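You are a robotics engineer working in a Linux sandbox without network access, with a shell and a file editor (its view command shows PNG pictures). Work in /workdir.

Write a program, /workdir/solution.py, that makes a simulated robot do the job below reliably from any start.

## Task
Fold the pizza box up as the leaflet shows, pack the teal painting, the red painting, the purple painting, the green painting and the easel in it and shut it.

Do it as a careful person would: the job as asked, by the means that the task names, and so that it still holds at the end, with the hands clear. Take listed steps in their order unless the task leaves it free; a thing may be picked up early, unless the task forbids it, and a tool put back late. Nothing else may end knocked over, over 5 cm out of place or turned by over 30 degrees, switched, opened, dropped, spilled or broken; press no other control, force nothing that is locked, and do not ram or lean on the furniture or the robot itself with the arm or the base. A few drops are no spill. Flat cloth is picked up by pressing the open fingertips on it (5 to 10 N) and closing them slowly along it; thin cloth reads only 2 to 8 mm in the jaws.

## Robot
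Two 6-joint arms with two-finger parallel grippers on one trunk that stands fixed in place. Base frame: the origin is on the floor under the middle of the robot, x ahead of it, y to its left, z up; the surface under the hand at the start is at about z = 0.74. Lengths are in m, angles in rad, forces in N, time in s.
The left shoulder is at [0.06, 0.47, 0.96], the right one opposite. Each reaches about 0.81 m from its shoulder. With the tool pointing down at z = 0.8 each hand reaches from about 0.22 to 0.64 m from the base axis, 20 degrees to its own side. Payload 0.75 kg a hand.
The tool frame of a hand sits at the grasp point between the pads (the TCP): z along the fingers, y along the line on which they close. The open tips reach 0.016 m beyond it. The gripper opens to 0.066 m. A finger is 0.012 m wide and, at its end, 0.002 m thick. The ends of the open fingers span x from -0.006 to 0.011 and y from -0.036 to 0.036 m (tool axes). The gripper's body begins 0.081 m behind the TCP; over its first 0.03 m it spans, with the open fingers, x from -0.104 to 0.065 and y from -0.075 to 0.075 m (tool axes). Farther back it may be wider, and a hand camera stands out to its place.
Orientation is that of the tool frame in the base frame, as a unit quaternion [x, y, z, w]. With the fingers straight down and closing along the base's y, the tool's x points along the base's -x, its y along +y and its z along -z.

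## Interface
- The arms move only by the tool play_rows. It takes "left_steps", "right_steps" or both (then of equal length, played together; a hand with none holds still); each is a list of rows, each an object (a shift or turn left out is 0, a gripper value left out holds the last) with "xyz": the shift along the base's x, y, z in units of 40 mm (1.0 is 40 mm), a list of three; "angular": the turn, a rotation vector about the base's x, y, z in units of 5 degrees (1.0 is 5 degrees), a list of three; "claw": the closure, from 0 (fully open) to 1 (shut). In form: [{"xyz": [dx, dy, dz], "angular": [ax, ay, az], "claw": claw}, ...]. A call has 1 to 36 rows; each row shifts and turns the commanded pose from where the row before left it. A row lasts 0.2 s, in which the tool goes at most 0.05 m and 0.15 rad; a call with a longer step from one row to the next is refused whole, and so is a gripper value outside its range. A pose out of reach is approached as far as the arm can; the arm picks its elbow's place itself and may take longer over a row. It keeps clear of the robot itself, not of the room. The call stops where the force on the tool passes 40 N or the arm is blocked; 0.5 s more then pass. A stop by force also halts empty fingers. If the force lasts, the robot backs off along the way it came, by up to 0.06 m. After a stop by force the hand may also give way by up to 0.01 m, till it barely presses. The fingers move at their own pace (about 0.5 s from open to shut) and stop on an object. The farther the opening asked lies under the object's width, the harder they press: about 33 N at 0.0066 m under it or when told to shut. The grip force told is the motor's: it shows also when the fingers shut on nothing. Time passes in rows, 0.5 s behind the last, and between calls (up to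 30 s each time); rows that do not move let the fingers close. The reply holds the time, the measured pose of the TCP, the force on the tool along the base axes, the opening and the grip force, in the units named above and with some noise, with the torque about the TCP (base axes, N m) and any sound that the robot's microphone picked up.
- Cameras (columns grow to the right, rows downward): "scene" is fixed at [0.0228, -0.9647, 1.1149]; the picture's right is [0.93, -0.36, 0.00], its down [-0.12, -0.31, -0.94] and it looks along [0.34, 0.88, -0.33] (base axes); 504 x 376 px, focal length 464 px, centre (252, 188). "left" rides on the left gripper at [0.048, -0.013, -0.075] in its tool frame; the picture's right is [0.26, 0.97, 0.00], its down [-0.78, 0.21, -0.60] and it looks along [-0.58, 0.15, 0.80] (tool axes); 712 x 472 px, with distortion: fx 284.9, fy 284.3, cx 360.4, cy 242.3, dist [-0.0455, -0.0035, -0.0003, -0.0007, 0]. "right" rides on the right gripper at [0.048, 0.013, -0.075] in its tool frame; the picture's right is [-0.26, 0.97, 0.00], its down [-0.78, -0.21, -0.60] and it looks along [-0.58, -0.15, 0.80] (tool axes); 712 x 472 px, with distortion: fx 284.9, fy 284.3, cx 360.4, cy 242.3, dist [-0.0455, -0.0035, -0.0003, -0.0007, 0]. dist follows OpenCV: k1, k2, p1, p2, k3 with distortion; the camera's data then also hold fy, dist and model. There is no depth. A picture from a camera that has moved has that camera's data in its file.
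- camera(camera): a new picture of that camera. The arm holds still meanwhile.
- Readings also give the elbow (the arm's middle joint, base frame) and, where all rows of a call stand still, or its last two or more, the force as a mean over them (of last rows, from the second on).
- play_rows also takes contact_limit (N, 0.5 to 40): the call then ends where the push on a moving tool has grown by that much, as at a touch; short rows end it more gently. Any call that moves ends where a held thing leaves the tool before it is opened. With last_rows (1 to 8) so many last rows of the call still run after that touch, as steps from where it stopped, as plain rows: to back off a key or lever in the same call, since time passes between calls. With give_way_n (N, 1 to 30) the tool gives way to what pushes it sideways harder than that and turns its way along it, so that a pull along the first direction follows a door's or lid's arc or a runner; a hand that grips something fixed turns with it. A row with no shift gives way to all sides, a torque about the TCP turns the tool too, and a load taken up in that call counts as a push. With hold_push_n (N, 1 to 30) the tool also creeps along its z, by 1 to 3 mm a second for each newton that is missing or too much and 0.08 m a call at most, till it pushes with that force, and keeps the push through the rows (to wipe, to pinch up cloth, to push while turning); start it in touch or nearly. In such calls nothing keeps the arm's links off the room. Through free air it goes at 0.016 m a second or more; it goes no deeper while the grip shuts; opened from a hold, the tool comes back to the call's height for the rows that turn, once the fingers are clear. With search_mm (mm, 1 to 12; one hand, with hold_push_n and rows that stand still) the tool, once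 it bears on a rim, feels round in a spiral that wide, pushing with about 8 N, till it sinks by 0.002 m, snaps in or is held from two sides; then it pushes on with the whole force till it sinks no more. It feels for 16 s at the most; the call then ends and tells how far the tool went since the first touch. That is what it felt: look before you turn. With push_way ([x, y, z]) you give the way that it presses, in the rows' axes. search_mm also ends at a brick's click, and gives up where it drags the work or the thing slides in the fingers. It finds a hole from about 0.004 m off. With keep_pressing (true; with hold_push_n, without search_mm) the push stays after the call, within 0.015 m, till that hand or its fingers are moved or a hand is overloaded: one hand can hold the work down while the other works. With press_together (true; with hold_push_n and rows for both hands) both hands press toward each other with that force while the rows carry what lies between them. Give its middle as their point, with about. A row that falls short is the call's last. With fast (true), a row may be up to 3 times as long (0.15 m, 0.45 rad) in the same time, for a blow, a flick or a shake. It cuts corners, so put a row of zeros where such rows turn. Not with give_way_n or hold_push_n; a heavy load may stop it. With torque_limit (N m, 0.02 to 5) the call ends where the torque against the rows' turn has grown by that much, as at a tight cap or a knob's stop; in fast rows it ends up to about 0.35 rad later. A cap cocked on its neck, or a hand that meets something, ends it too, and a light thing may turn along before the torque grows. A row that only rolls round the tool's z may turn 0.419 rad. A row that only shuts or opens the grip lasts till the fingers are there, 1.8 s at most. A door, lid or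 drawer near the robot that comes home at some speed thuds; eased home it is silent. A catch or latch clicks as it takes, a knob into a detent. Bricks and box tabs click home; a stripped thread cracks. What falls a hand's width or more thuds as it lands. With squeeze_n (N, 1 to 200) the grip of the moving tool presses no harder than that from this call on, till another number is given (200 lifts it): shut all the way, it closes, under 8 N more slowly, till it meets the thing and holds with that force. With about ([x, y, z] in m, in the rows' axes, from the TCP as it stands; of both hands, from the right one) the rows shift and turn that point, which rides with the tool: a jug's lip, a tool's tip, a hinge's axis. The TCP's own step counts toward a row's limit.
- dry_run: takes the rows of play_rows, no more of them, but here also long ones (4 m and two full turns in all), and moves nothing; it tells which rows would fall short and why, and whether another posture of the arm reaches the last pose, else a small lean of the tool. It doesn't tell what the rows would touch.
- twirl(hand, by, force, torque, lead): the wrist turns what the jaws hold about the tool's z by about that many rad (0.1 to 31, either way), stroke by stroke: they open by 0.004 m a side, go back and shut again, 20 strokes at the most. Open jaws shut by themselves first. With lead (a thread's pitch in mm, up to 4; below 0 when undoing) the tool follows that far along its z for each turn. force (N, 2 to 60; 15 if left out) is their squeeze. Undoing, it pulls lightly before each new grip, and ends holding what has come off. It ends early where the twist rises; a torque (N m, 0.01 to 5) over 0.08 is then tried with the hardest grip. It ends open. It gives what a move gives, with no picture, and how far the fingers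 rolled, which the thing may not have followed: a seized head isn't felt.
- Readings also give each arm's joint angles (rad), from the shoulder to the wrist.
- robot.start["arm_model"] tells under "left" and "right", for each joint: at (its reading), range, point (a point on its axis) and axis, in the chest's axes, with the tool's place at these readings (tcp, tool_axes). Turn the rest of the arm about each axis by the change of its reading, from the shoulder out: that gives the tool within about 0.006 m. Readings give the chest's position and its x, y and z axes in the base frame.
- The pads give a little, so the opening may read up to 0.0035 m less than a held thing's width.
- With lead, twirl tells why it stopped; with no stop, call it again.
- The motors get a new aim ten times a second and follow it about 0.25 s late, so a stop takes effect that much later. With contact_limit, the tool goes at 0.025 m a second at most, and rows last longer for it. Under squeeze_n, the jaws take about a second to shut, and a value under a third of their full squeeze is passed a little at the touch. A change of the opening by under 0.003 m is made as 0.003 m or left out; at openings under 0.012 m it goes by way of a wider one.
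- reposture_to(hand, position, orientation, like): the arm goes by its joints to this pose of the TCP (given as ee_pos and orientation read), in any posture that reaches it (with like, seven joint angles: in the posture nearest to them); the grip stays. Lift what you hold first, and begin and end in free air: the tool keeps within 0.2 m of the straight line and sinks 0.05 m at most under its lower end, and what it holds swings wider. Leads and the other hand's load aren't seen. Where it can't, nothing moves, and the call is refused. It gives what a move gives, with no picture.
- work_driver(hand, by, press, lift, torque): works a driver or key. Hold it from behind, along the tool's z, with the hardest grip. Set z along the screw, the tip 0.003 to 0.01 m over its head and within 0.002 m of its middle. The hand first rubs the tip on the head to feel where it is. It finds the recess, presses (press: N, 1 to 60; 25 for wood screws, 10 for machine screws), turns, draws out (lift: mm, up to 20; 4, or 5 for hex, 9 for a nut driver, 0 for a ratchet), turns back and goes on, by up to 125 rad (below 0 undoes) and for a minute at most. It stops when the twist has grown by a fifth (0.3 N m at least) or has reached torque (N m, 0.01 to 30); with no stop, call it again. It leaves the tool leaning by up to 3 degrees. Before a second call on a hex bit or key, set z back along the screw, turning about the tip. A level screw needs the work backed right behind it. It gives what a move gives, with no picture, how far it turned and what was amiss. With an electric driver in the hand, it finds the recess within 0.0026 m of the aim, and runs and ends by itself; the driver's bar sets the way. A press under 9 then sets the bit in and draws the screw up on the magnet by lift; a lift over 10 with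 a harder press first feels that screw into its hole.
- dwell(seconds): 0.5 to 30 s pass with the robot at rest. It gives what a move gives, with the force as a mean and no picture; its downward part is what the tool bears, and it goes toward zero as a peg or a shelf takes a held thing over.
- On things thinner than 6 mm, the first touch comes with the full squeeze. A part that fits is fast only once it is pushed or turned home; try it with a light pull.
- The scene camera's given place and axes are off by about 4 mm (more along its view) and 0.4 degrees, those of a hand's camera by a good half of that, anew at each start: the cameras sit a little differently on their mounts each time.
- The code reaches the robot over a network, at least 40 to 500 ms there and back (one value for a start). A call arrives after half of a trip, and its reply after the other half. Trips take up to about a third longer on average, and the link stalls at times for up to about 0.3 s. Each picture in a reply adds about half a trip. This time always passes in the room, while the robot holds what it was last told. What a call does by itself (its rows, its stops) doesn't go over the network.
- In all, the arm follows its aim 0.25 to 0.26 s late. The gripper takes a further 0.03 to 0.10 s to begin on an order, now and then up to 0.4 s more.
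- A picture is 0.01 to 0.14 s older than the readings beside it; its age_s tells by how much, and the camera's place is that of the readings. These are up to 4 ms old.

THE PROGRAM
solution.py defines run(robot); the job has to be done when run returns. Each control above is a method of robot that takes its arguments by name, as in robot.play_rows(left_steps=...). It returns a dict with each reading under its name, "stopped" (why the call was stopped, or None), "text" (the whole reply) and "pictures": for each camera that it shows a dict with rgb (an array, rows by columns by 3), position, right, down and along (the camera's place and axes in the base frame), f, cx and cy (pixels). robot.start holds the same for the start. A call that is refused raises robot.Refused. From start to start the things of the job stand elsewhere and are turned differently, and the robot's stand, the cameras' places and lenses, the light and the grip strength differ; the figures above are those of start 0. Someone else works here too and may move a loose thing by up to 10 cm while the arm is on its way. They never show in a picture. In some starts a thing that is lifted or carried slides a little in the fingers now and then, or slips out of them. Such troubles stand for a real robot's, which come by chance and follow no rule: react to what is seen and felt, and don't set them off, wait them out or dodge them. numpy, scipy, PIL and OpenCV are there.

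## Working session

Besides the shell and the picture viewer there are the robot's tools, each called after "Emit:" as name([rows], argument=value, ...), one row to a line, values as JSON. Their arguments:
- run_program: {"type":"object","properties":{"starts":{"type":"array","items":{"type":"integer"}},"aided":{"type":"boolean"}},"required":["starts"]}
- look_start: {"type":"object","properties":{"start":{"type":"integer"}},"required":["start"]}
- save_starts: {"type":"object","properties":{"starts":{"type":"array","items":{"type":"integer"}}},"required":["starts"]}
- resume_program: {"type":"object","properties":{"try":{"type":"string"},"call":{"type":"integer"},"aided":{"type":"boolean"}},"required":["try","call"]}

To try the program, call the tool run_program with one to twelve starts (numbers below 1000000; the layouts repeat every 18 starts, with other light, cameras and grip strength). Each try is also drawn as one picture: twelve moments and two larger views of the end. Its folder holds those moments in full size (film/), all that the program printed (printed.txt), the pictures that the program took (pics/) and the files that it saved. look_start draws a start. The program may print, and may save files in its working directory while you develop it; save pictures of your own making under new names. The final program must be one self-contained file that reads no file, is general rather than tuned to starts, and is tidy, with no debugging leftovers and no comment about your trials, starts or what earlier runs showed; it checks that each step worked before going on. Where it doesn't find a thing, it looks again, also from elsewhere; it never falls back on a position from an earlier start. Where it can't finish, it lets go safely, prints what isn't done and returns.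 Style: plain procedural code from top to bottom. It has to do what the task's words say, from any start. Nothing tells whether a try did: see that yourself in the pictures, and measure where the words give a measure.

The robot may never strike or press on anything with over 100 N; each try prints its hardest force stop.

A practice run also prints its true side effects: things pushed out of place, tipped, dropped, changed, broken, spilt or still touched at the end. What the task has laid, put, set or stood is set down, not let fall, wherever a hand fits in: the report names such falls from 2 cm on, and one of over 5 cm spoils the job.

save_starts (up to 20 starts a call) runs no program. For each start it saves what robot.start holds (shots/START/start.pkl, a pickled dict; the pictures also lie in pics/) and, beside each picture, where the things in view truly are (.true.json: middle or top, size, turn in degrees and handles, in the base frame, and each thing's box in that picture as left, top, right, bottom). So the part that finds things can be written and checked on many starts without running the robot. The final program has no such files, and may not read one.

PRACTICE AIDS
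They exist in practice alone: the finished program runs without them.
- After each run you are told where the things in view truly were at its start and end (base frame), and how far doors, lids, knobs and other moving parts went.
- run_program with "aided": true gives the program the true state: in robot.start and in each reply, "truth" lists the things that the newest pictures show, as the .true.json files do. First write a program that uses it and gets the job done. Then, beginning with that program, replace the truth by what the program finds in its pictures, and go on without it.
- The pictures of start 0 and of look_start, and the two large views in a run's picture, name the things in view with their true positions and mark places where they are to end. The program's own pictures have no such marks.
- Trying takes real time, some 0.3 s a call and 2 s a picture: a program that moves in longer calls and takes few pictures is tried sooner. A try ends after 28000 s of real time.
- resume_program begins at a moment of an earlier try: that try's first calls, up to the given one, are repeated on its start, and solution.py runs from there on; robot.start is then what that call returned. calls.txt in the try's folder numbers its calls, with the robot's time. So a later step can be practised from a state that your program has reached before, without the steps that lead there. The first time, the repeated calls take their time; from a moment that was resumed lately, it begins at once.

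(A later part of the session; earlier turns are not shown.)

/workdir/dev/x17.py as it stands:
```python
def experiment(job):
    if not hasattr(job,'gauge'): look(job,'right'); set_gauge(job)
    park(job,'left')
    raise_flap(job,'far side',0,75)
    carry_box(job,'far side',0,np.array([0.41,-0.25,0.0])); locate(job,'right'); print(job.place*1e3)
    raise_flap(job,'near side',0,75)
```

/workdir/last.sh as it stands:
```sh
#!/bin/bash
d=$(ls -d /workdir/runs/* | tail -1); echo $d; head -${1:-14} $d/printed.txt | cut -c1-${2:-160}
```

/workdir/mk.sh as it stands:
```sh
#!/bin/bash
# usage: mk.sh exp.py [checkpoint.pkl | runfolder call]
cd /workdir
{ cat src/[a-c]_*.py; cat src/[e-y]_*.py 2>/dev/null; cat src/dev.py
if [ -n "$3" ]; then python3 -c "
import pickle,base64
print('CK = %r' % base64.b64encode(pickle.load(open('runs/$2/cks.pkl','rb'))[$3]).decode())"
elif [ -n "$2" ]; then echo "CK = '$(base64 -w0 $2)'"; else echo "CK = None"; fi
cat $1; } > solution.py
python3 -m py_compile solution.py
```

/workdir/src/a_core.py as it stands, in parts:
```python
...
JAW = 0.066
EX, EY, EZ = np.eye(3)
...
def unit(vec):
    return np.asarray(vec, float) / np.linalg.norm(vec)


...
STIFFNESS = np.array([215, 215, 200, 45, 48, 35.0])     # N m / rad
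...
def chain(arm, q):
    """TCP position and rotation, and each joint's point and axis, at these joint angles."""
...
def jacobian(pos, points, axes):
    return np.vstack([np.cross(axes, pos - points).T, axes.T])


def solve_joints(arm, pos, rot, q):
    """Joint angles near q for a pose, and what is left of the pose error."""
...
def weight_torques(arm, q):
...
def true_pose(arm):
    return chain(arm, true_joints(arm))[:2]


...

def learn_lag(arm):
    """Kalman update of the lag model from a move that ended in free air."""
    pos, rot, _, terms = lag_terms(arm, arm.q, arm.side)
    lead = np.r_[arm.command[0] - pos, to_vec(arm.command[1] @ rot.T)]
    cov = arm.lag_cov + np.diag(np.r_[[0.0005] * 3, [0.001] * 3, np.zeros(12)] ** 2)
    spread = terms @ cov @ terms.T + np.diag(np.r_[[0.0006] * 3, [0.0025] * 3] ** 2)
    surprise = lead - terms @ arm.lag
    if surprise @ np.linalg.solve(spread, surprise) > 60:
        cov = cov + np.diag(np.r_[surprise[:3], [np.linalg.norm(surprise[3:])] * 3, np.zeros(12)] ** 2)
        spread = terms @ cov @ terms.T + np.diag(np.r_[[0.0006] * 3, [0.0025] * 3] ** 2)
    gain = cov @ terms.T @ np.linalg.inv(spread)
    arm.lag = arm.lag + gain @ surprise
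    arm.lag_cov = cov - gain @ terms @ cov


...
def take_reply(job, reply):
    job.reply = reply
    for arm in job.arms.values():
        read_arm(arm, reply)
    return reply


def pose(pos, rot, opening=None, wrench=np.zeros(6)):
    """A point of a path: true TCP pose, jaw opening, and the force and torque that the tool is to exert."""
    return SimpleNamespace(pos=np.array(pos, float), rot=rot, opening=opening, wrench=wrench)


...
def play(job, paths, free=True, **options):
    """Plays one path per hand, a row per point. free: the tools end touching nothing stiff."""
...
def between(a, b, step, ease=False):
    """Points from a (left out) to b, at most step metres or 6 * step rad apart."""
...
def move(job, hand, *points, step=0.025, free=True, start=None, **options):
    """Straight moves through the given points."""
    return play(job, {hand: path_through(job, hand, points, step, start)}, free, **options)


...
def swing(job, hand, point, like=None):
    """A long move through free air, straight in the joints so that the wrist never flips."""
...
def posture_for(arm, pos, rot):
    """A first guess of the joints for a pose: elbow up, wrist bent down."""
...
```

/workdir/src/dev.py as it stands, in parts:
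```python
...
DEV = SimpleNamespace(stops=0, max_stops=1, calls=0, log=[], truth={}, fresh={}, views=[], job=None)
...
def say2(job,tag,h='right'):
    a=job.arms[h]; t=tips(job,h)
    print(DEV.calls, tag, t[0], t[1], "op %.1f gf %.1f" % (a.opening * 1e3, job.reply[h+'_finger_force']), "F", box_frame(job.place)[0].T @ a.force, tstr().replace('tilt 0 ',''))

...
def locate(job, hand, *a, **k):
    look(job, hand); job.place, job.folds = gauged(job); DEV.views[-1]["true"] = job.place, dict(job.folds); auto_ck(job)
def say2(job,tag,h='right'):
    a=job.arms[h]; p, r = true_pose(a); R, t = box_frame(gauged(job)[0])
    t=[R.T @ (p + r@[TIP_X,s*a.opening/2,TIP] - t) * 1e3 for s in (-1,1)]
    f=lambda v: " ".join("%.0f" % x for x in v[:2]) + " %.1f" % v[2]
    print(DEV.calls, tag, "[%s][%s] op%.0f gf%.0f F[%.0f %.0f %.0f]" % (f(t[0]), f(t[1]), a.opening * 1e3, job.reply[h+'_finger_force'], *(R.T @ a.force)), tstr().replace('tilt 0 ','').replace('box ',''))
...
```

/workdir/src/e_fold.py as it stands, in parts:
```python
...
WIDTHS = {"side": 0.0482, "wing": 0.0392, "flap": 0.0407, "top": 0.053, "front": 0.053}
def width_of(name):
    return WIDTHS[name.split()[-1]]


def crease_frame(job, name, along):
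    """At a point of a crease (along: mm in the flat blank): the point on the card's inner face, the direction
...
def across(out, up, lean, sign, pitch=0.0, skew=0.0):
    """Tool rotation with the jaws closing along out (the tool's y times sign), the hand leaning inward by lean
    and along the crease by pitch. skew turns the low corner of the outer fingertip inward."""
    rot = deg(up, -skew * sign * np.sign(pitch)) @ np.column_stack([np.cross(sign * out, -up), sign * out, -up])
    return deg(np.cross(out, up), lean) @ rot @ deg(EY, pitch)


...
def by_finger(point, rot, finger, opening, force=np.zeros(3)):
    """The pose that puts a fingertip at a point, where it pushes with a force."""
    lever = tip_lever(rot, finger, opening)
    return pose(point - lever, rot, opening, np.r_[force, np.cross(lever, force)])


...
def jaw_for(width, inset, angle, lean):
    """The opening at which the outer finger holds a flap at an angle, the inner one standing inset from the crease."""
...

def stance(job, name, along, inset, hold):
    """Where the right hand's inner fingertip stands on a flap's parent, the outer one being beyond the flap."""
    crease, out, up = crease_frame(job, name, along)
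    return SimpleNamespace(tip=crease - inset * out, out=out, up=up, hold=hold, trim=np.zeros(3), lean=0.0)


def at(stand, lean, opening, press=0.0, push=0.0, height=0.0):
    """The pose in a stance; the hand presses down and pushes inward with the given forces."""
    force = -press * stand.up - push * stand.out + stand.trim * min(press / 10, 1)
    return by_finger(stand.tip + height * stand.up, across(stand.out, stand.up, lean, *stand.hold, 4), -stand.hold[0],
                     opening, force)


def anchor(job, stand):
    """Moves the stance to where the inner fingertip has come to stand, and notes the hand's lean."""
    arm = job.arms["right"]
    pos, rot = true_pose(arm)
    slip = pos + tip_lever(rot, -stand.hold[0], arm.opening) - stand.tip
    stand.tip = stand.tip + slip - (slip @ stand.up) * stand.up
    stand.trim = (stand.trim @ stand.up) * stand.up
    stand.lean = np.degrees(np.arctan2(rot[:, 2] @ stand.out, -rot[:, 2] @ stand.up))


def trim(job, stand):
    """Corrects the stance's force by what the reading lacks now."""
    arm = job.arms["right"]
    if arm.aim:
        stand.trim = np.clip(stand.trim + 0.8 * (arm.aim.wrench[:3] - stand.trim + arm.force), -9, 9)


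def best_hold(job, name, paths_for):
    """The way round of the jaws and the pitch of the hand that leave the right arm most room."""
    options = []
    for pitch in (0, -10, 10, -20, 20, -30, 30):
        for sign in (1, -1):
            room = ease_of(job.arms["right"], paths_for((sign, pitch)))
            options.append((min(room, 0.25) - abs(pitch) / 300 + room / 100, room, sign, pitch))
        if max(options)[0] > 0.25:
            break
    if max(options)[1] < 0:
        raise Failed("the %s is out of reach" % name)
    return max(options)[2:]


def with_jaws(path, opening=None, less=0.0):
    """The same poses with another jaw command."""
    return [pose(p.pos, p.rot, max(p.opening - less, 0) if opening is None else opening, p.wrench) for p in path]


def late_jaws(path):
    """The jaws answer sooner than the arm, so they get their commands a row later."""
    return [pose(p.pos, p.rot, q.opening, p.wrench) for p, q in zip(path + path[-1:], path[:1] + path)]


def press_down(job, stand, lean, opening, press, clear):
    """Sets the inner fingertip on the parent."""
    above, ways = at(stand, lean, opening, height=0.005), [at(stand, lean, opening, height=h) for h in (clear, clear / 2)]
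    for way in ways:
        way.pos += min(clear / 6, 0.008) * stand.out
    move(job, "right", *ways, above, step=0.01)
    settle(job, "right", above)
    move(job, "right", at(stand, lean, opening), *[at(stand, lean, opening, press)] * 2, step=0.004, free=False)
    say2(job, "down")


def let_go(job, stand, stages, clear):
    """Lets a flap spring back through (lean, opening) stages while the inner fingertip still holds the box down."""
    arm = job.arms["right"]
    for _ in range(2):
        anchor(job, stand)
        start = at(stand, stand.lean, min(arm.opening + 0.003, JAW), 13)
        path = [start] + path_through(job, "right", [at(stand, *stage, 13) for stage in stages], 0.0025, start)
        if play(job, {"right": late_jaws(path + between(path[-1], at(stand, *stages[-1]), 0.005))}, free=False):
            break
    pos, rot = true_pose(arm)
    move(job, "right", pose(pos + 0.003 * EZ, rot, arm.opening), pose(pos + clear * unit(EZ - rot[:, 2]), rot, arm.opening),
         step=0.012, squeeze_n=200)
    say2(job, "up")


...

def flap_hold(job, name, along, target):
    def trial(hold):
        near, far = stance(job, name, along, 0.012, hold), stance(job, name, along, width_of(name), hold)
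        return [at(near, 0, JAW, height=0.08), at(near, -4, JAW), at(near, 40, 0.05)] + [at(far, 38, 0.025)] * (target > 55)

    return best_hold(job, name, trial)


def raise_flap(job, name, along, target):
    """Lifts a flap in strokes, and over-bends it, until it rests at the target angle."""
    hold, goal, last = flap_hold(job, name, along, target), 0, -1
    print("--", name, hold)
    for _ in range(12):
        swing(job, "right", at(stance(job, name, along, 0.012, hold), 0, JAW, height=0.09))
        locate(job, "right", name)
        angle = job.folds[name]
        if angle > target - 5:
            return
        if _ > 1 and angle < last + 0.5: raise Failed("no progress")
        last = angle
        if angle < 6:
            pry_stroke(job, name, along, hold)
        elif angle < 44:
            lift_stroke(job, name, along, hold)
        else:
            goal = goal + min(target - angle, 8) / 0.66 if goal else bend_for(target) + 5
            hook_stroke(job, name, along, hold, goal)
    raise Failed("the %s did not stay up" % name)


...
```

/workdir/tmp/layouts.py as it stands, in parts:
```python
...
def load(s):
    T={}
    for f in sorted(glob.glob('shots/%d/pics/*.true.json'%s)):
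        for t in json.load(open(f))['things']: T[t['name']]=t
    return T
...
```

```bash
cd /workdir && python3 - <<'EOF'
s=open('src/a_core.py').read()
s=s.replace('''def learn_lag(arm):''','''def friction_at(arm, tip, a, b):
    """The force that the joints' friction takes from a fingertip that stands still while the tool turns from a to b."""
    q = solve_joints(arm, a.pos, a.rot, posture_for(arm, a.pos, a.rot))[0]
    side = np.clip((solve_joints(arm, b.pos, b.rot, q)[0] - q) / 0.02, -1, 1)
    lead = side * (arm.lag[6:12] + np.r_[0, arm.lag[16:] * np.abs(weight_torques(arm, q)[1:3]), 0, 0, 0])
    jac = jacobian(tip, *chain(arm, q)[2:])[:3]
    return np.linalg.solve(jac / STIFFNESS @ jac.T, jac @ lead)


def learn_lag(arm):''')
open('src/a_core.py','w').write(s)
s=open('src/e_fold.py').read()
a=s.index('def stance'); b=s.index('def anchor')
s=s[:a]+'''def stance(job, name, along, inset, hold):
    """Where the right hand's inner fingertip stands on a flap's parent, the outer one being beyond the flap."""
    crease, out, up = crease_frame(job, name, along)
    return SimpleNamespace(tip=crease - inset * out, out=out, up=up, hold=hold, trim=np.zeros(3), drag=np.zeros(3), lean=0.0)


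def at(stand, lean, opening, press=0.0, push=0.0, height=0.0, roll=0):
    """The pose in a stance; the hand presses down and pushes inward with the given forces. roll: the lean's trend."""
    force = -press * stand.up - push * stand.out + stand.trim * min(press / 10, 1) + roll * stand.drag
    return by_finger(stand.tip + height * stand.up, across(stand.out, stand.up, lean, *stand.hold, 4), -stand.hold[0],
                     opening, force)


'''+s[b:]
s=s.replace('''    say2(job, "down")
''','''    stand.drag = friction_at(job.arms["right"], stand.tip, at(stand, 5, opening), at(stand, 20, opening))
    say2(job, "down")
''')
a=s.index('def let_go'); b=s.index('def flap_hold')
s=s[:a]+'''def let_go(job, stand, lean, opening, clear):
    """Lets a flap spring back while the inner fingertip still holds the box down, and lifts the hand off."""
    arm = job.arms["right"]
    for _ in range(2):
        anchor(job, stand)
        start = at(stand, stand.lean, min(arm.opening + 0.003, JAW), 15, roll=-1)
        path = [start] + between(start, at(stand, lean, opening, 13, roll=-1), 0.0025)
        if play(job, {"right": late_jaws(path + between(path[-1], at(stand, lean, opening), 0.005))}, free=False):
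            break
    pos, rot = true_pose(arm)
    move(job, "right", pose(pos + 0.003 * EZ, rot, arm.opening), pose(pos + clear * unit(EZ - rot[:, 2]), rot, arm.opening),
         step=0.012, squeeze_n=200)
    say2(job, "up")


def pry_stroke(job, name, along, hold, lean=-3.0, squeeze=13, top=26):
    """The first lift of a flap that lies flat: the outer fingertip takes its cut edge along by friction."""
    arm, press, push = job.arms["right"], 24, 6
    stand = stance(job, name, along, JAW - 0.0045 - width_of(name), hold)
    press_down(job, stand, lean, JAW, 8, 0.012)
    stand.tip = stand.tip - 0.003 * stand.out
    play(job, {"right": with_jaws([at(stand, lean, JAW - 0.005, 8, 3)] * 5, JAW - 0.008)}, free=False, squeeze_n=8)
    say2(job, "touch")
    anchor(job, stand)
    opening = arm.opening
    path = [at(stand, lean, opening, p, p * push / press) for p in (14, 20, press, press, press, press)]
    play(job, {"right": with_jaws(path[:3], JAW - 0.008) + with_jaws(path[3:], opening - 0.008)}, free=False, squeeze_n=8)
    trim(job, stand)
    say2(job, "squeeze")
    opening = arm.opening
    path = [at(stand, k, opening, press, push, roll=np.clip((k - lean) / 2, 0, 1))
            for k in np.r_[lean, np.arange(lean, 10, 1.0), np.arange(10, top, 1.5)]]
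    path = [pose(p.pos, p.rot, opening - np.interp(index, [14, 24], [0.012, 0.006]), p.wrench) for index, p in enumerate(path)]
    play(job, {"right": path}, free=False, squeeze_n=squeeze)
    say2(job, "roll")
    if arm.aim:
        path = [at(stand, k, arm.opening, np.interp(k, [8, top], [16, 20]), 2, roll=-1) for k in np.linspace(top, 8, 8)]
        play(job, {"right": with_jaws(path, arm.opening - 0.004)}, free=False, squeeze_n=6)
    let_go(job, stand, 7, JAW, 0.04)


def lift_stroke(job, name, along, hold):
    """One fingertip presses on the parent, the other grips the flap's edge, and the hand rolls inward."""
    arm, width, angle, lean, press = job.arms["right"], width_of(name), job.folds[name], 40, 22
    rise, inset = width * np.sin(np.radians(angle)), min(JAW - 0.005 - jaw_for(width, 0, angle, 0), 0.024)
    opening = min(jaw_for(width, inset, angle, 0) + 0.005, JAW)
    stand = stance(job, name, along, inset, hold)
    press_down(job, stand, -1, opening, press - 3, rise + 0.012)
    play(job, {"right": with_jaws([at(stand, -1, opening - 0.004, press, 2)] * 5, opening - 0.012)}, free=False, squeeze_n=6)
    say2(job, "squeeze")
    trim(job, stand)
    inset = arm.opening - width * np.cos(np.radians(angle))

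    def span(k):
        k = np.radians(k)
        return inset * np.cos(k) + np.sqrt(max(width ** 2 - (rise + inset * np.sin(k)) ** 2, 0.0003))

    path = [at(stand, k, span(k), press, 3, roll=np.clip(k / 2, 0, 1)) for k in np.r_[-1, np.arange(0, lean + 1, 2.5)]]
    path = [pose(p.pos, p.rot, p.opening - np.interp(index, [5, 12], [0.005, 0.001]), p.wrench) for index, p in enumerate(path)]
    play(job, {"right": path}, free=False, squeeze_n=10)
    say2(job, "roll %.0f" % (span(lean) * 1e3))
    let_go(job, stand, lean - 15, min(max(inset + width + 0.002, arm.opening + 0.004), JAW), 0.05)


def hook_stroke(job, name, along, hold, goal):
    """With one fingertip on the parent, the other pulls the standing flap over to the goal angle."""
    width, angle, lean, press = width_of(name), job.folds[name], 42, 22
    inset = min(JAW - 0.005 - jaw_for(width, 0, angle, 0), width)
    opening = min(jaw_for(width, inset, angle, 0) + 0.005, JAW)
    stand = stance(job, name, along, inset, hold)
    press_down(job, stand, 0, opening, press, width + 0.012)
    trim(job, stand)
    stages = [(lean * min(1.3 * t, 1), angle + t * (goal - angle), t < 0.8) for t in np.linspace(0, 1, 25)[1:]]
    path = [at(stand, k, min(jaw_for(width, inset, bent, k), opening), press, roll=roll) for k, bent, roll in stages]
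    play(job, {"right": late_jaws(path)}, free=False)
    say2(job, "hook %.0f op %.1f" % (goal, path[-1].opening * 1e3))
    if "near" in name: take_reply(job, job.robot.dwell(seconds=8)); say2(job, "dwell")
    let_go(job, stand, 15, min(jaw_for(width, inset, 68, 15), JAW), 0.06)


'''+s[b:]
open('src/e_fold.py','w').write(s)
EOF
./mk.sh dev/x17.py runs/007_start16/ck_cal.pkl
```

```text
(no output)
```

Emit:
resume_program(try="007_start16", call=36, aided=true)

```text
start 16: the program ran to its end; ended at 417 s after 133 calls; force stops 1, the hardest at 40 N; side effects: none; picture: runs/041_start16/film.png
truly, at the start (base frame, m): pizza box middle [0.383, -0.211, 0.741], turned -171.0 degrees; teal painting middle [0.462, 0.14, 0.757], turned -74.0 degrees; pizza box inside top [0.384, -0.213, 0.743], turned -171.0 degrees; red painting middle [0.487, 0.054, 0.757], turned -73.0 degrees; purple painting middle [0.553, 0.167, 0.757], turned -75.0 degrees; green painting middle [0.579, 0.081, 0.757], turned -72.0 degrees; easel middle [0.657, 0.151, 0.758], turned -74.0 degrees; pizza box front wall middle [0.366, -0.097, 0.741], turned to -0.0 degrees (shut 90.0, open 0.0); pizza box wall top middle [0.362, -0.07, 0.741], turned to -0.0 degrees (shut 90.0, open 0.0); pizza box left side middle [0.503, -0.193, 0.741], turned to 0.0 degrees (shut 90.0, open 0.0); pizza box right side middle [0.264, -0.23, 0.741], turned to 0.0 degrees (shut 90.0, open 0.0); pizza box inner wall middle [0.358, -0.043, 0.741], turned to 0.0 degrees (shut 90.0, open 0.0); pizza box back wall middle [0.401, -0.326, 0.741], turned to -0.0 degrees (shut 90.0, open 0.0); pizza box left front ear middle [0.485, -0.077, 0.741], turned to -0.0 degrees (shut 90.0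, open 0.0); pizza box right front ear middle [0.246, -0.114, 0.741], turned to -0.0 degrees (shut 90.0, open 0.0); pizza box left back ear middle [0.52, -0.307, 0.741], turned to 0.0 degrees (shut 90.0, open 0.0)
truly, at the end (base frame, m): pizza box middle [0.423, -0.244, 0.742], turned -179.0 degrees; teal painting middle [0.462, 0.14, 0.757], turned -74.0 degrees; pizza box inside top [0.423, -0.245, 0.743], turned -179.0 degrees; red painting middle [0.487, 0.054, 0.757], turned -73.0 degrees; purple painting middle [0.553, 0.167, 0.757], turned -75.0 degrees; easel middle [0.657, 0.151, 0.758], turned -74.0 degrees; pizza box right side middle [0.302, -0.245, 0.742], turned to 0.3 degrees (shut 90.0, open 0.0); pizza box right front ear middle [0.301, -0.127, 0.742], turned to 0.1 degrees (shut 90.0, open 0.0); pizza box right back ear middle [0.303, -0.36, 0.742], turned to 0.0 degrees (shut 90.0, open 0.0); pizza box front wall middle [0.421, -0.128, 0.742], turned to 0.1 degrees (shut 90.0, open 0.0); pizza box back wall middle [0.424, -0.359, 0.742], turned to 0.0 degrees (shut 90.0, open 0.0); pizza box wall top middle [0.421, -0.1, 0.742], turned to -0.0 degrees (shut 90.0, open 0.0); pizza box inner wall middle [0.421, -0.074, 0.742], turned to -0.0 degrees (shut 90.0, open 0.0); pizza box left side middle [0.526, -0.243, 0.765], turned to 73.5 degrees (shut 90.0, open 0.0); pizza box right lid wing middle [0.314, -0.474, 0.742], turned to 0.0 degrees (shut 90.0, open 0.0); pizza box left front ear middle [0.525, -0.125, 0.764], turned to -1.1 degrees (shut 90.0, open 0.0)
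truly, parts that move: pizza box front wall turns from 90 (shut) to 0 (open) degrees: -0 at the start, -0 to 0.2 on the way, 0.1 at the end; pizza box wall top turns from 90 (shut) to 0 (open) degrees: -0 at the start, -0 to -0 on the way, -0 at the end; pizza box left side turns from 90 (shut) to 0 (open) degrees: 0 at the start, 0 to 135.1 on the way, 73.5 at the end; pizza box right side turns from 90 (shut) to 0 (open) degrees: 0 at the start, 0 to 0.3 on the way, 0.3 at the end; pizza box inner wall turns from 90 (shut) to 0 (open) degrees: 0 at the start, 0 to 0 on the way, -0 at the end; pizza box back wall turns from 90 (shut) to 0 (open) degrees: -0 at the start, -0.3 to -0 on the way, 0 at the end; pizza box left front ear turns from 90 (shut) to 0 (open) degrees: -0 at the start, -2.8 to -0 on the way, -1.1 at the end; pizza box right front ear turns from 90 (shut) to 0 (open) degrees: -0 at the start, -0 to 0.1 on the way, 0.1 at the end
368 -217 742 yaw 9 | fs=14
93 down [149 -0 2.1][84 -5 2.8] op65 gf1 F[3 3 22] 368 -217 741 yaw 9 | fs=14
94 squeeze [144 -0 1.8][84 -5 2.9] op60 gf4 F[9 4 26] 368 -217 741 yaw 9 | fs=14
95 roll 54 [126 -1 37.2][85 -4 3.9] op53 gf1 F[0 -3 16] 368 -217 741 yaw 9 | fs=58
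97 up [131 5 78.2][74 -0 51.5] op63 gf0 F[6 3 -6] 369 -217 742 yaw 9 | fs=26
104 down [144 -1 2.1][78 -6 2.8] op66 gf0 F[4 2 22] 369 -217 741 yaw 9 | fs=26
105 squeeze [139 -2 2.2][78 -6 2.9] op62 gf4 F[2 -0 24] 369 -217 741 yaw 9 | fs=26
106 roll 49 [114 -3 33.6][77 -6 3.7] op47 gf0 F[2 0 23] 368 -217 741 yaw 9 | fs=83
108 up [124 2 78.3][66 -2 50.2] op65 gf0 F[8 4 -6] 368 -217 742 yaw 9 | fs=41
115 down [137 -0 1.8][71 -5 2.8] op66 gf0 F[-1 -0 22] 368 -217 741 yaw 9 | fs=41
116 squeeze [128 -0 1.1][71 -4 2.6] op56 gf4 F[5 4 30] 368 -217 741 yaw 9 | fs=48
117 roll 34 [99 -2 24.8][73 -4 3.8] op33 gf0 F[0 -2 16] 368 -217 741 yaw 9 | fs=107
119 up [123 4 79.7][63 -0 52.0] op66 gf0 F[6 4 -6] 367 -217 742 yaw 9 | fs=54
124 down [128 0 3.2][62 -5 2.9] op66 gf0 F[6 4 26] 367 -217 741 yaw 9 | fs=54
125 hook 130 op 27.3 [87 -2 21.4][67 -3 3.8] op26 gf0 F[6 1 11] 366 -218 741 yaw 9 | fs=122
127 up [119 6 78.0][61 2 62.5] op60 gf0 F[3 2 -6] 365 -218 742 yaw 9 | fs=66
133 down [119 -0 2.7][53 -5 2.8] op66 gf0 F[3 1 29] 365 -218 741 yaw 9 | fs=66
134 hook 142 op 27.7 [76 -3 21.7][55 -4 3.7] op27 gf0 F[6 1 14] 365 -218 741 yaw 9 | fbe=-3 ffe=-3 fs=135
136 up [113 7 76.6][50 3 60.4] op65 gf0 F[1 -0 -7] 365 -218 742 yaw 9 | fbe=-1 ffe=-1 fs=74
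[ 408.1 -248.3    2.9]
-- near side (1, 0)
149 down [-83 1 3.2][-149 1 -0.4] op66 gf0 F[3 1 4] 412 -244 742 yaw 1 | fs=74
150 touch [-87 1 2.5][-146 1 -0.4] op59 gf2 F[-7 -4 7] 412 -244 742 yaw 1 | fs=74
151 squeeze [-88 1 2.1][-144 1 -0.5] op56 gf6 F[-3 1 27] 411 -244 741 yaw 1 | fs=74
152 roll [-92 2 2.8][-135 2 20.2] op46 gf0 F[-17 -9 35] 417 -243 741 yaw 1 | fs=74
155 up [-119 12 68.4][-184 12 77.2] op66 gf0 F[-0 1 -6] 418 -242 742 yaw 1 | fs=74
162 down [-83 1 2.9][-149 1 -0.3] op66 gf0 F[0 1 7] 418 -242 742 yaw 1 | fs=74
163 touch [-87 1 2.5][-145 1 -0.2] op58 gf1 F[-4 -0 8] 420 -244 742 yaw 1 | fs=74
164 squeeze [-89 1 2.0][-144 0 -0.6] op56 gf7 F[-5 -1 29] 420 -244 741 yaw 1 | fs=74
  STOP 165 stopped in row 19 (right hand): the force on the tool passed its limit at 40 N (the readin
165 roll [-90 2 2.8][-142 1 13.6] op52 gf0 F[2 2 4] 424 -243 741 yaw 0 | fs=74
167 up [-88 -2 40.5][-154 -2 48.2] op66 gf0 F[-0 1 -7] 423 -244 742 yaw 1 | fs=74
FAILED no progress
```

```bash
cd /workdir && ./last.sh 14
```

```text
/workdir/runs/041_start16
-- far side (-1, 10)
45 down [149 1 0.7][84 -4 3.6] op65 gf0 F[-0 1 6] 383 -211 741 yaw 9 | 
46 touch [145 0 0.7][87 -4 3.5] op58 gf2 F[11 5 6] 380 -213 742 yaw 9 | 
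47 squeeze [146 0 0.1][89 -3 2.8] op57 gf7 F[6 1 28] 380 -213 741 yaw 9 | 
48 roll [137 -0 23.2][92 -3 3.4] op50 gf0 F[5 3 24] 374 -215 741 yaw 9 | fs=2
51 up [156 4 49.2][90 -1 41.3] op66 gf0 F[3 1 -5] 374 -215 742 yaw 8 | fs=2
58 down [149 -1 0.6][84 -5 3.8] op66 gf0 F[-4 -2 8] 374 -215 742 yaw 8 | fs=2
59 touch [145 -2 0.6][87 -6 3.3] op59 gf4 F[13 5 8] 371 -216 741 yaw 8 | fs=2
60 squeeze [145 -2 -0.0][87 -5 2.6] op58 gf9 F[11 5 28] 371 -216 741 yaw 8 | fs=1
61 roll [136 -2 24.7][89 -5 3.6] op51 gf0 F[4 0 17] 371 -216 741 yaw 8 | fs=9
64 up [153 3 47.7][88 -2 40.4] op66 gf0 F[1 1 -7] 370 -216 742 yaw 8 | fs=9
71 down [149 0 2.0][83 -4 2.9] op66 gf0 F[4 2 21] 370 -216 741 yaw 8 | fs=9
72 squeeze [145 -0 1.8][84 -5 2.8] op62 gf5 F[10 4 25] 370 -216 741 yaw 8 | fs=10
73 roll 56 [124 -1 37.6][82 -5 3.6] op54 gf0 F[-0 -2 16] 371 -216 741 yaw 8 | fs=10
```

```bash
cd /workdir && cat > dev/x18.py <<'EOF'
def test(job,name,hold,squeeze,press,push,along=0,lean=-3.0,rate=1.0):
    h='right'; arm=job.arms[h]
    swing(job,h,at(stance(job,name,along,0.012,hold),0,JAW,height=0.06)); locate(job,h)
    print('--',name,hold,squeeze,press,push,'start %.1f'%job.folds[name])
    stand = stance(job, name, along, JAW - 0.0045 - width_of(name), hold)
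    press_down(job, stand, lean, JAW, 8, 0.012)
    stand.tip = stand.tip - 0.003 * stand.out
    play(job, {"right": with_jaws([at(stand, lean, JAW - 0.005, 8, 3)] * 5, JAW - 0.008)}, free=False, squeeze_n=8)
    anchor(job, stand); opening = arm.opening
    path = [at(stand, lean, opening, p, p * push / press) for p in (14, 20, press, press, press, press)]
    play(job, {"right": with_jaws(path[:3], JAW - 0.008) + with_jaws(path[3:], 0)}, free=False, squeeze_n=8)
    trim(job, stand); say2(job,'sq'); opening = arm.opening
    for k in (lean, lean+2, lean+4, lean+6, lean+6):
        play(job, {"right": with_jaws([at(stand, kk, opening, press, push) for kk in (k-1 if k>lean else k,k)], 0)}, free=False, squeeze_n=squeeze); say2(job,'k%.0f'%k)
        if arm.opening<opening-0.015: break
    let_go(job, stand, 3, JAW, 0.04)
def tstr():
    b = DEV.truth["pizza box"]
    return "box %.0f %.0f | ns %.1f" % (*(np.array(b["centre"][:2]) * 1e3), DEV.truth["pizza box right side"]["now"])
def experiment(job):
    test(job,'near side',(1,0),13,26,6)
    test(job,'near side',(1,10),13,26,6)
    test(job,'near side',(-1,0),13,26,6)
EOF
grep -n "^14[0-9]" runs/041_start16/calls.txt | cut -c1-100; python3 -c "
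import pickle; print([k for k in pickle.load(open('runs/041_start16/cks.pkl','rb')) if 140<k<150])"
```

```text
140:140 345.3 s play_rows
141:141 347.0 s play_rows
142:142 349.8 s play_rows
143:143 352.9 s play_rows
144:144 353.1 s camera
145:145 359.6 s play_rows
146:146 359.8 s camera
147:147 362.8 s play_rows
148:148 364.1 s play_rows
149:149 365.8 s play_rows
[141, 142, 143, 144, 145, 146, 147, 148, 149]
```

```bash
cd /workdir && ./mk.sh dev/x18.py 041_start16 146
```

```text
(no output)
```

Emit:
resume_program(try="041_start16", call=146, aided=true)

```text
start 16: the program ran to its end; ended at 444 s after 42 calls; force stops 0; side effects: none; picture: runs/042_start16/film.png
truly, at the start (base frame, m): pizza box middle [0.383, -0.211, 0.741], turned -171.0 degrees; teal painting middle [0.462, 0.14, 0.757], turned -74.0 degrees; pizza box inside top [0.384, -0.213, 0.743], turned -171.0 degrees; red painting middle [0.487, 0.054, 0.757], turned -73.0 degrees; purple painting middle [0.553, 0.167, 0.757], turned -75.0 degrees; green painting middle [0.579, 0.081, 0.757], turned -72.0 degrees; easel middle [0.657, 0.151, 0.758], turned -74.0 degrees; pizza box front wall middle [0.366, -0.097, 0.741], turned to -0.0 degrees (shut 90.0, open 0.0); pizza box wall top middle [0.362, -0.07, 0.741], turned to -0.0 degrees (shut 90.0, open 0.0); pizza box left side middle [0.503, -0.193, 0.741], turned to 0.0 degrees (shut 90.0, open 0.0); pizza box right side middle [0.264, -0.23, 0.741], turned to 0.0 degrees (shut 90.0, open 0.0); pizza box inner wall middle [0.358, -0.043, 0.741], turned to 0.0 degrees (shut 90.0, open 0.0); pizza box back wall middle [0.401, -0.326, 0.741], turned to -0.0 degrees (shut 90.0, open 0.0); pizza box left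 front ear middle [0.485, -0.077, 0.741], turned to -0.0 degrees (shut 90.0, open 0.0); pizza box right front ear middle [0.246, -0.114, 0.741], turned to -0.0 degrees (shut 90.0, open 0.0); pizza box left back ear middle [0.52, -0.307, 0.741], turned to 0.0 degrees (shut 90.0, open 0.0)
truly, at the end (base frame, m): pizza box middle [0.422, -0.245, 0.742], turned -180.0 degrees; teal painting middle [0.462, 0.14, 0.757], turned -74.0 degrees; pizza box inside top [0.422, -0.247, 0.743], turned -180.0 degrees; red painting middle [0.487, 0.054, 0.757], turned -73.0 degrees; easel middle [0.657, 0.151, 0.758], turned -74.0 degrees; pizza box right side middle [0.301, -0.246, 0.742], turned to 0.6 degrees (shut 90.0, open 0.0); pizza box right back ear middle [0.302, -0.361, 0.742], turned to 0.0 degrees (shut 90.0, open 0.0); pizza box right front ear middle [0.301, -0.128, 0.742], turned to 0.1 degrees (shut 90.0, open 0.0); pizza box back wall middle [0.422, -0.361, 0.741], turned to -0.0 degrees (shut 90.0, open 0.0); pizza box front wall middle [0.421, -0.13, 0.742], turned to 0.0 degrees (shut 90.0, open 0.0); pizza box wall top middle [0.421, -0.102, 0.742], turned to -0.0 degrees (shut 90.0, open 0.0); pizza box inner wall middle [0.421, -0.075, 0.742], turned to -0.0 degrees (shut 90.0, open 0.0); pizza box left side middle [0.525, -0.245, 0.765], turned to 73.4 degrees (shut 90.0, open 0.0); pizza box right lid wing middle [0.312, -0.475, 0.742], turned to 0.0 degrees (shut 90.0, open 0.0); pizza box left back ear middle [0.526, -0.36, 0.764], turned to -1.1 degrees (shut 90.0, open 0.0); pizza box left front ear middle [0.525, -0.128, 0.764], turned to -1.1 degrees (shut 90.0, open 0.0)
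truly, parts that move: pizza box front wall turns from 90 (shut) to 0 (open) degrees: -0 at the start, -0 to 0.2 on the way, 0 at the end; pizza box wall top turns from 90 (shut) to 0 (open) degrees: -0 at the start, -0 to -0 on the way, -0 at the end; pizza box left side turns from 90 (shut) to 0 (open) degrees: 0 at the start, 0 to 135.1 on the way, 73.4 at the end; pizza box right side turns from 90 (shut) to 0 (open) degrees: 0 at the start, 0 to 6.6 on the way, 0.6 at the end; pizza box inner wall turns from 90 (shut) to 0 (open) degrees: 0 at the start, 0 to 0 on the way, -0 at the end; pizza box back wall turns from 90 (shut) to 0 (open) degrees: -0 at the start, -0.3 to -0 on the way, -0 at the end; pizza box left front ear turns from 90 (shut) to 0 (open) degrees: -0 at the start, -2.8 to -0 on the way, -1.1 at the end; pizza box right front ear turns from 90 (shut) to 0 (open) degrees: -0 at the start, -0 to 0.1 on the way, 0.1 at the end
-- near side (1, 0) 13 26 6 start 0.0
152 down [-84 -1 3.2][-150 -1 -0.2] op66 gf0 F[2 3 7] 412 -244 | ns 0.0
154 sq [-88 -1 2.1][-144 -1 -0.5] op56 gf5 F[-2 1 25] 413 -245 | ns 0.0
155 k-3 [-88 -1 2.1][-144 -1 -0.5] op56 gf11 F[-6 -1 28] 413 -245 | ns -0.0
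156 k-1 [-88 -1 2.2][-144 -1 0.5] op56 gf10 F[-10 -6 25] 413 -245 | ns 1.2
157 k1 [-88 -0 2.2][-144 -1 2.3] op56 gf10 F[-12 -7 27] 413 -245 | ns 3.3
158 k3 [-88 -0 2.4][-144 -1 4.6] op56 gf13 F[-12 -8 30] 413 -245 | ns 5.9
159 k3 [-88 -1 2.4][-144 -1 4.6] op56 gf13 F[-13 -8 28] 413 -245 | ns 5.9
161 up [-90 1 42.5][-156 1 45.7] op66 gf0 F[-1 1 -7] 413 -245 | ns 0.6
-- near side (1, 10) 13 26 6 start 0.6
165 down [-84 -5 4.4][-149 -0 1.0] op65 gf0 F[2 2 8] 413 -245 | ns 0.6
167 sq [-93 -4 3.0][-145 -1 0.4] op52 gf8 F[-5 0 33] 412 -245 | ns 0.6
168 k-3 [-93 -4 2.9][-144 -1 0.5] op51 gf11 F[-14 -8 30] 412 -245 | ns 0.6
169 k-1 [-93 -3 3.0][-144 -1 1.8] op51 gf13 F[-11 -6 24] 414 -245 | ns 2.1
170 k1 [-94 -3 3.0][-144 -1 3.4] op50 gf12 F[-12 -6 22] 414 -245 | ns 4.1
171 k3 [-94 -4 3.1][-144 -1 5.1] op50 gf12 F[-12 -6 23] 414 -245 | ns 6.1
172 k3 [-96 -4 3.2][-144 -1 5.0] op48 gf11 F[-9 -5 21] 417 -245 | ns 4.8
174 up [-96 1 43.6][-162 5 47.0] op66 gf0 F[0 -0 -7] 417 -246 | ns 0.7
-- near side (-1, 0) 13 26 6 start 0.7
179 down [-150 -0 -0.2][-85 -0 3.0] op66 gf0 F[1 0 5] 417 -246 | ns 0.7
181 sq [-145 0 -0.2][-89 1 2.4] op56 gf5 F[-1 1 30] 415 -246 | ns 0.7
182 k-3 [-144 0 -0.2][-89 0 2.5] op55 gf13 F[-7 -2 25] 415 -246 | ns 0.6
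183 k-1 [-144 0 1.1][-89 0 2.3] op55 gf13 F[-12 -7 22] 416 -246 | ns 2.3
184 k1 [-144 -0 3.0][-90 0 2.4] op54 gf11 F[-11 -7 21] 417 -245 | ns 4.5
185 k3 [-144 -0 4.6][-90 0 2.3] op54 gf13 F[-12 -7 23] 418 -245 | ns 6.6
186 k3 [-144 0 3.9][-92 1 2.2] op51 gf12 F[-8 -6 19] 421 -245 | ns 5.0
188 up [-156 2 48.1][-91 2 44.6] op66 gf0 F[2 1 -7] 422 -245 | ns 0.6
```

```bash
cd /workdir && python3 - <<'EOF'
s=open('src/e_fold.py').read()
a=s.index('def trim'); b=s.index('def best_hold')
s=s[:a]+'''def trim(job, stand):
    """Corrects the stance's downward force by what the reading lacks now."""
    arm = job.arms["right"]
    if arm.aim:
        stand.trim = np.clip(stand.trim + 0.8 * (arm.aim.wrench[2] - stand.trim[2] + arm.force[2]) * EZ, -12, 12)


'''+s[b:]
s=s.replace("    stand.trim = (stand.trim @ stand.up) * stand.up\n","")
a=s.index('def pry_stroke'); b=s.index('def hook_stroke')
s=s[:a]+'''def span_of(width, inset, angle, lean):
    """The opening, and the flap's angle, after a roll to lean if the flap's edge does not slip on the finger."""
    lean, rise = np.radians(lean), width * np.sin(np.radians(angle))
    bend = np.arcsin(min((rise + inset * np.sin(lean)) / width, 0.93))
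    return inset * np.cos(lean) + width * np.cos(bend), np.degrees(bend + lean)


def pry_stroke(job, name, along, hold, stages):
    """Lifts a flap that lies flat, or nearly: the outer fingertip takes its edge along by friction.
    stages: (lean, squeeze) of the parts of the roll. Returns how far the flap was bent."""
    arm, width, angle, lean, push = job.arms["right"], width_of(name), job.folds[name], -3.0, 6
    stand = stance(job, name, along, JAW - 0.004 - width * np.cos(np.radians(angle)), hold)
    press_down(job, stand, lean, JAW, 8, width * np.sin(np.radians(angle)) + 0.012)
    press, stand.tip = min(27, 31 + stand.drag[2]), stand.tip - 0.003 * stand.out
    play(job, {"right": with_jaws([at(stand, lean, JAW - 0.005, 8, 3)] * 4, JAW - 0.007)}, free=False, squeeze_n=8)
    anchor(job, stand)
    path = [at(stand, lean, arm.opening, share * press, share * push) for share in (0.55, 0.8, 1, 1, 1)]
    play(job, {"right": with_jaws(path, JAW - 0.007)}, free=False)
    say2(job, "press")
    inset, bent = arm.opening - width * np.cos(np.radians(angle)), angle
    for end, squeeze in stages:
        trim(job, stand)
        path = [at(stand, k, span_of(width, inset, angle, k + 3)[0], press, push, roll=min((k + 3) / 2, 1))
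                for k in np.r_[lean, lean, np.arange(lean, end, 1.0 if end < 15 else 2.0), end, end, end]]
        done = play(job, {"right": with_jaws(path, less=0.014)}, free=False, squeeze_n=squeeze)
        say2(job, "roll %d" % end)
        if not done or arm.opening < path[-1].opening - 0.011:
            break
        lean, bent = end, span_of(width, arm.opening - width * np.cos(np.radians(angle)), angle, end + 3)[1]
    else:
        path = [at(stand, k, arm.opening, 16, 2, roll=-1) for k in np.linspace(lean, lean / 3, 6)]
        play(job, {"right": with_jaws(path, arm.opening - 0.004)}, free=False, squeeze_n=6)
    let_go(job, stand, lean / 3, JAW, 0.045)
    return bent


def lift_stroke(job, name, along, hold):
    """One fingertip presses on the parent, the other finger lies against the flap's edge, and the hand rolls inward."""
    arm, width, angle, lean, press = job.arms["right"], width_of(name), job.folds[name], 40, 22
    rise, inset = width * np.sin(np.radians(angle)), min(JAW - 0.005 - jaw_for(width, 0, angle, 0), 0.024)
    opening = min(jaw_for(width, inset, angle, 0) + 0.005, JAW)
    stand = stance(job, name, along, inset, hold)
    press_down(job, stand, -1, opening, press - 3, rise + 0.012)
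    play(job, {"right": with_jaws([at(stand, -1, opening - 0.004, press, 2)] * 5, opening - 0.012)}, free=False, squeeze_n=6)
    trim(job, stand)
    inset = arm.opening - width * np.cos(np.radians(angle))
    path = [at(stand, k, span_of(width, inset, angle, k)[0], press, 3, roll=np.clip(k / 2, 0, 1))
            for k in np.r_[-1, np.arange(0, lean + 1, 2.5)]]
    path = [pose(p.pos, p.rot, p.opening - np.interp(index, [5, 12], [0.006, 0.003]), p.wrench) for index, p in enumerate(path)]
    play(job, {"right": path}, free=False, squeeze_n=10)
    say2(job, "lift %.0f" % (path[-1].opening * 1e3))
    let_go(job, stand, lean - 15, min(max(inset + width + 0.002, arm.opening + 0.004), JAW), 0.05)


'''+s[b:]
s=s.replace('''        if angle < 6:
            pry_stroke(job, name, along, hold)
''','''        if angle < 3:
            pry_stroke(job, name, along, hold, ((4, 12), (14, 11)))
        elif angle < 20:
            pry_stroke(job, name, along, hold, ((8, 10), (20, 8), (32, 6)))
''')
open('src/e_fold.py','w').write(s)
EOF
cat > dev/x17.py <<'EOF'
def experiment(job):
    raise_flap(job,'near side',0,75)
    raise_flap(job,'inner',0,20)
def width_of(name): return WIDTHS.get(name.split()[-1],0.053)
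def experiment(job):
    raise_flap(job,'near side',0,75)
EOF
./mk.sh dev/x17.py 041_start16 146
```

```text
(no output)
```

Emit:
resume_program(try="041_start16", call=146, aided=true)

```text
start 16: the program ran to its end; ended at 424 s after 33 calls; force stops 2, the hardest at 40 N; side effects: art box is still touched; picture: runs/043_start16/film.png
truly, at the start (base frame, m): pizza box middle [0.383, -0.211, 0.741], turned -171.0 degrees; teal painting middle [0.462, 0.14, 0.757], turned -74.0 degrees; pizza box inside top [0.384, -0.213, 0.743], turned -171.0 degrees; red painting middle [0.487, 0.054, 0.757], turned -73.0 degrees; purple painting middle [0.553, 0.167, 0.757], turned -75.0 degrees; green painting middle [0.579, 0.081, 0.757], turned -72.0 degrees; easel middle [0.657, 0.151, 0.758], turned -74.0 degrees; pizza box front wall middle [0.366, -0.097, 0.741], turned to -0.0 degrees (shut 90.0, open 0.0); pizza box wall top middle [0.362, -0.07, 0.741], turned to -0.0 degrees (shut 90.0, open 0.0); pizza box left side middle [0.503, -0.193, 0.741], turned to 0.0 degrees (shut 90.0, open 0.0); pizza box right side middle [0.264, -0.23, 0.741], turned to 0.0 degrees (shut 90.0, open 0.0); pizza box inner wall middle [0.358, -0.043, 0.741], turned to 0.0 degrees (shut 90.0, open 0.0); pizza box back wall middle [0.401, -0.326, 0.741], turned to -0.0 degrees (shut 90.0, open 0.0); pizza box left front ear middle [0.485, -0.077, 0.741], turned to -0.0 degrees (shut 90.0, open 0.0); pizza box right front ear middle [0.246, -0.114, 0.741], turned to -0.0 degrees (shut 90.0, open 0.0); pizza box left back ear middle [0.52, -0.307, 0.741], turned to 0.0 degrees (shut 90.0, open 0.0)
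truly, at the end (base frame, m): pizza box middle [0.419, -0.245, 0.741], turned -179.0 degrees; teal painting middle [0.462, 0.14, 0.757], turned -74.0 degrees; pizza box inside top [0.419, -0.247, 0.743], turned -179.0 degrees; red painting middle [0.487, 0.054, 0.757], turned -73.0 degrees; purple painting middle [0.553, 0.167, 0.757], turned -75.0 degrees; green painting middle [0.579, 0.081, 0.757], turned -72.0 degrees; easel middle [0.657, 0.151, 0.758], turned -74.0 degrees; pizza box right side middle [0.298, -0.247, 0.745], turned to 8.4 degrees (shut 90.0, open 0.0); pizza box right front ear middle [0.297, -0.129, 0.745], turned to 0.1 degrees (shut 90.0, open 0.0); pizza box right back ear middle [0.3, -0.362, 0.745], turned to 0.0 degrees (shut 90.0, open 0.0); pizza box front wall middle [0.417, -0.129, 0.742], turned to 0.0 degrees (shut 90.0, open 0.0); pizza box back wall middle [0.42, -0.361, 0.741], turned to 0.0 degrees (shut 90.0, open 0.0); pizza box wall top middle [0.417, -0.102, 0.742], turned to -0.0 degrees (shut 90.0, open 0.0); pizza box inner wall middle [0.416, -0.075, 0.742], turned to -0.0 degrees (shut 90.0, open 0.0); pizza box left side middle [0.522, -0.243, 0.765], turned to 73.5 degrees (shut 90.0, open 0.0); pizza box left front ear middle [0.521, -0.126, 0.764], turned to -1.1 degrees (shut 90.0, open 0.0)
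truly, parts that move: pizza box front wall turns from 90 (shut) to 0 (open) degrees: -0 at the start, -0 to 0.1 on the way, 0 at the end; pizza box wall top turns from 90 (shut) to 0 (open) degrees: -0 at the start, -0 to -0 on the way, -0 at the end; pizza box left side turns from 90 (shut) to 0 (open) degrees: 0 at the start, 0 to 73.9 on the way, 73.5 at the end; pizza box right side turns from 90 (shut) to 0 (open) degrees: 0 at the start, 0 to 20.6 on the way, 8.4 at the end; pizza box inner wall turns from 90 (shut) to 0 (open) degrees: 0 at the start, 0 to 0 on the way, -0 at the end; pizza box back wall turns from 90 (shut) to 0 (open) degrees: -0 at the start, -0.1 to -0 on the way, 0 at the end; pizza box left front ear turns from 90 (shut) to 0 (open) degrees: -0 at the start, -1.1 to -0 on the way, -1.1 at the end; pizza box right front ear turns from 90 (shut) to 0 (open) degrees: -0 at the start, -0 to 0.1 on the way, 0.1 at the end
-- near side (1, 0)
152 down [-84 -2 2.7][-150 -1 -0.3] op66 gf0 F[-1 -1 5] 412 -244 742 yaw 1 | fs=74
154 press [-87 -2 2.4][-145 -2 -0.3] op58 gf0 F[3 3 25] 412 -244 742 yaw 1 | fs=74
155 roll 4 [-88 -1 2.2][-144 -1 5.6] op56 gf10 F[-13 -7 36] 411 -244 741 yaw 1 | fs=74 ns=7
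  STOP 156 stopped in row 15 (right hand): the force on the tool passed its limit at 40 N (the readin
156 roll 14 [-91 -1 3.0][-142 -1 14.4] op52 gf0 F[2 2 4] 414 -243 741 yaw 1 | fs=74 ns=2
158 up [-92 -4 46.3][-157 -3 48.3] op65 gf0 F[0 0 -7] 412 -245 742 yaw 1 | fs=74 ns=2
163 down [-84 1 3.0][-148 1 -0.4] op64 gf0 F[4 4 6] 412 -245 742 yaw 1 | fs=74 ns=2
165 press [-87 1 2.3][-146 1 -0.6] op59 gf0 F[1 4 29] 414 -245 742 yaw 1 | fs=74 ns=2
166 roll 4 [-89 1 2.2][-144 1 5.5] op54 gf10 F[-13 -9 33] 413 -244 741 yaw 1 | fs=74 ns=10
167 roll 14 [-89 1 2.3][-142 1 14.4] op54 gf8 F[-15 -9 31] 413 -244 741 yaw 1 | fs=74 ns=21
170 up [-90 2 47.5][-156 2 53.1] op66 gf0 F[0 0 -7] 415 -245 742 yaw 1 | fs=74 ns=5
176 down [-83 -1 3.1][-149 -1 -0.0] op66 gf0 F[3 2 9] 415 -245 742 yaw 1 | fs=74 ns=5
178 press [-86 -1 2.3][-145 -2 -0.6] op58 gf0 F[3 5 21] 416 -245 742 yaw 1 | fs=74 ns=5
  STOP 179 stopped in row 12 (right hand): the force on the tool passed its limit at 40 N (the readin
FAILED
```

```bash
cd /workdir && python3 - <<'EOF'
s=open('src/e_fold.py').read()
a=s.index('def trim'); b=s.index('def best_hold')
s=s[:a]+'''def trim(job, stand, press):
    """Corrects the downward force of a roll by the reading, which has to stay clear of the robot's force stop."""
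    force = job.arms["right"].force
    wanted = min(press - stand.drag[2], np.sqrt(max(34.5 ** 2 - force[:2] @ force[:2], 300)))
    stand.trim = np.clip(stand.trim + 0.8 * (force[2] - wanted) * EZ, -14, 12)


'''+s[b:]
a=s.index('def pry_stroke'); b=s.index('def lift_stroke')
s=s[:a]+'''def pry_stroke(job, name, along, hold, stages):
    """Lifts a flap that lies flat, or nearly: the outer fingertip takes its edge along by friction.
    stages: (lean, squeeze) of the parts of the roll. Returns how far the flap was bent."""
    arm, width, angle, lean, push = job.arms["right"], width_of(name), job.folds[name], -3.0, 5
    stand = stance(job, name, along, JAW - 0.004 - width * np.cos(np.radians(angle)), hold)
    press_down(job, stand, lean, JAW, 8, width * np.sin(np.radians(angle)) + 0.012)
    press, stand.tip = min(23, 25 + stand.drag[2]), stand.tip - 0.003 * stand.out
    play(job, {"right": with_jaws([at(stand, lean, JAW - 0.005, 8, 3)] * 4, JAW - 0.007)}, free=False, squeeze_n=8)
    anchor(job, stand)
    path = [at(stand, lean, arm.opening, share * press, share * push) for share in (0.6, 0.85, 1, 1)]
    play(job, {"right": with_jaws(path, JAW - 0.007)}, free=False)
    inset, bent = arm.opening - width * np.cos(np.radians(angle)), angle
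    for end, squeeze in stages:
        path = [at(stand, k, span_of(width, inset, angle, k + 3)[0], press, push, roll=min((k + 3) / 2, 1))
                for k in np.r_[lean, lean, np.arange(lean, end, 1.0 if end < 15 else 2.0), end, end, end]]
        done = play(job, {"right": with_jaws(path, less=0.014)}, free=False, squeeze_n=squeeze)
        say2(job, "roll %d" % end)
        if not done or arm.opening < path[-1].opening - 0.011:
            break
        trim(job, stand, 28)
        lean, bent = end, span_of(width, arm.opening - width * np.cos(np.radians(angle)), angle, end + 3)[1]
    else:
        path = [at(stand, k, arm.opening, 16, 2, roll=-1) for k in np.linspace(lean, lean / 3, 6)]
        play(job, {"right": with_jaws(path, arm.opening - 0.004)}, free=False, squeeze_n=6)
    let_go(job, stand, lean / 3, JAW, 0.045)
    return bent


'''+s[b:]
s=s.replace("((4, 12), (14, 11))","((0.5, 9), (7, 12), (15, 11))").replace("((8, 10), (20, 8), (32, 6))","((2, 8), (11, 10), (21, 8), (32, 6))")
s=s.replace("    trim(job, stand)\n","")
s=s.replace("width_of(name), job.folds[name], 40, 22","width_of(name), job.folds[name], 40, 19").replace("width_of(name), job.folds[name], 42, 22","width_of(name), job.folds[name], 42, 19")
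open('src/e_fold.py','w').write(s)
EOF
./mk.sh dev/x17.py 041_start16 146
```

```text
(no output)
```

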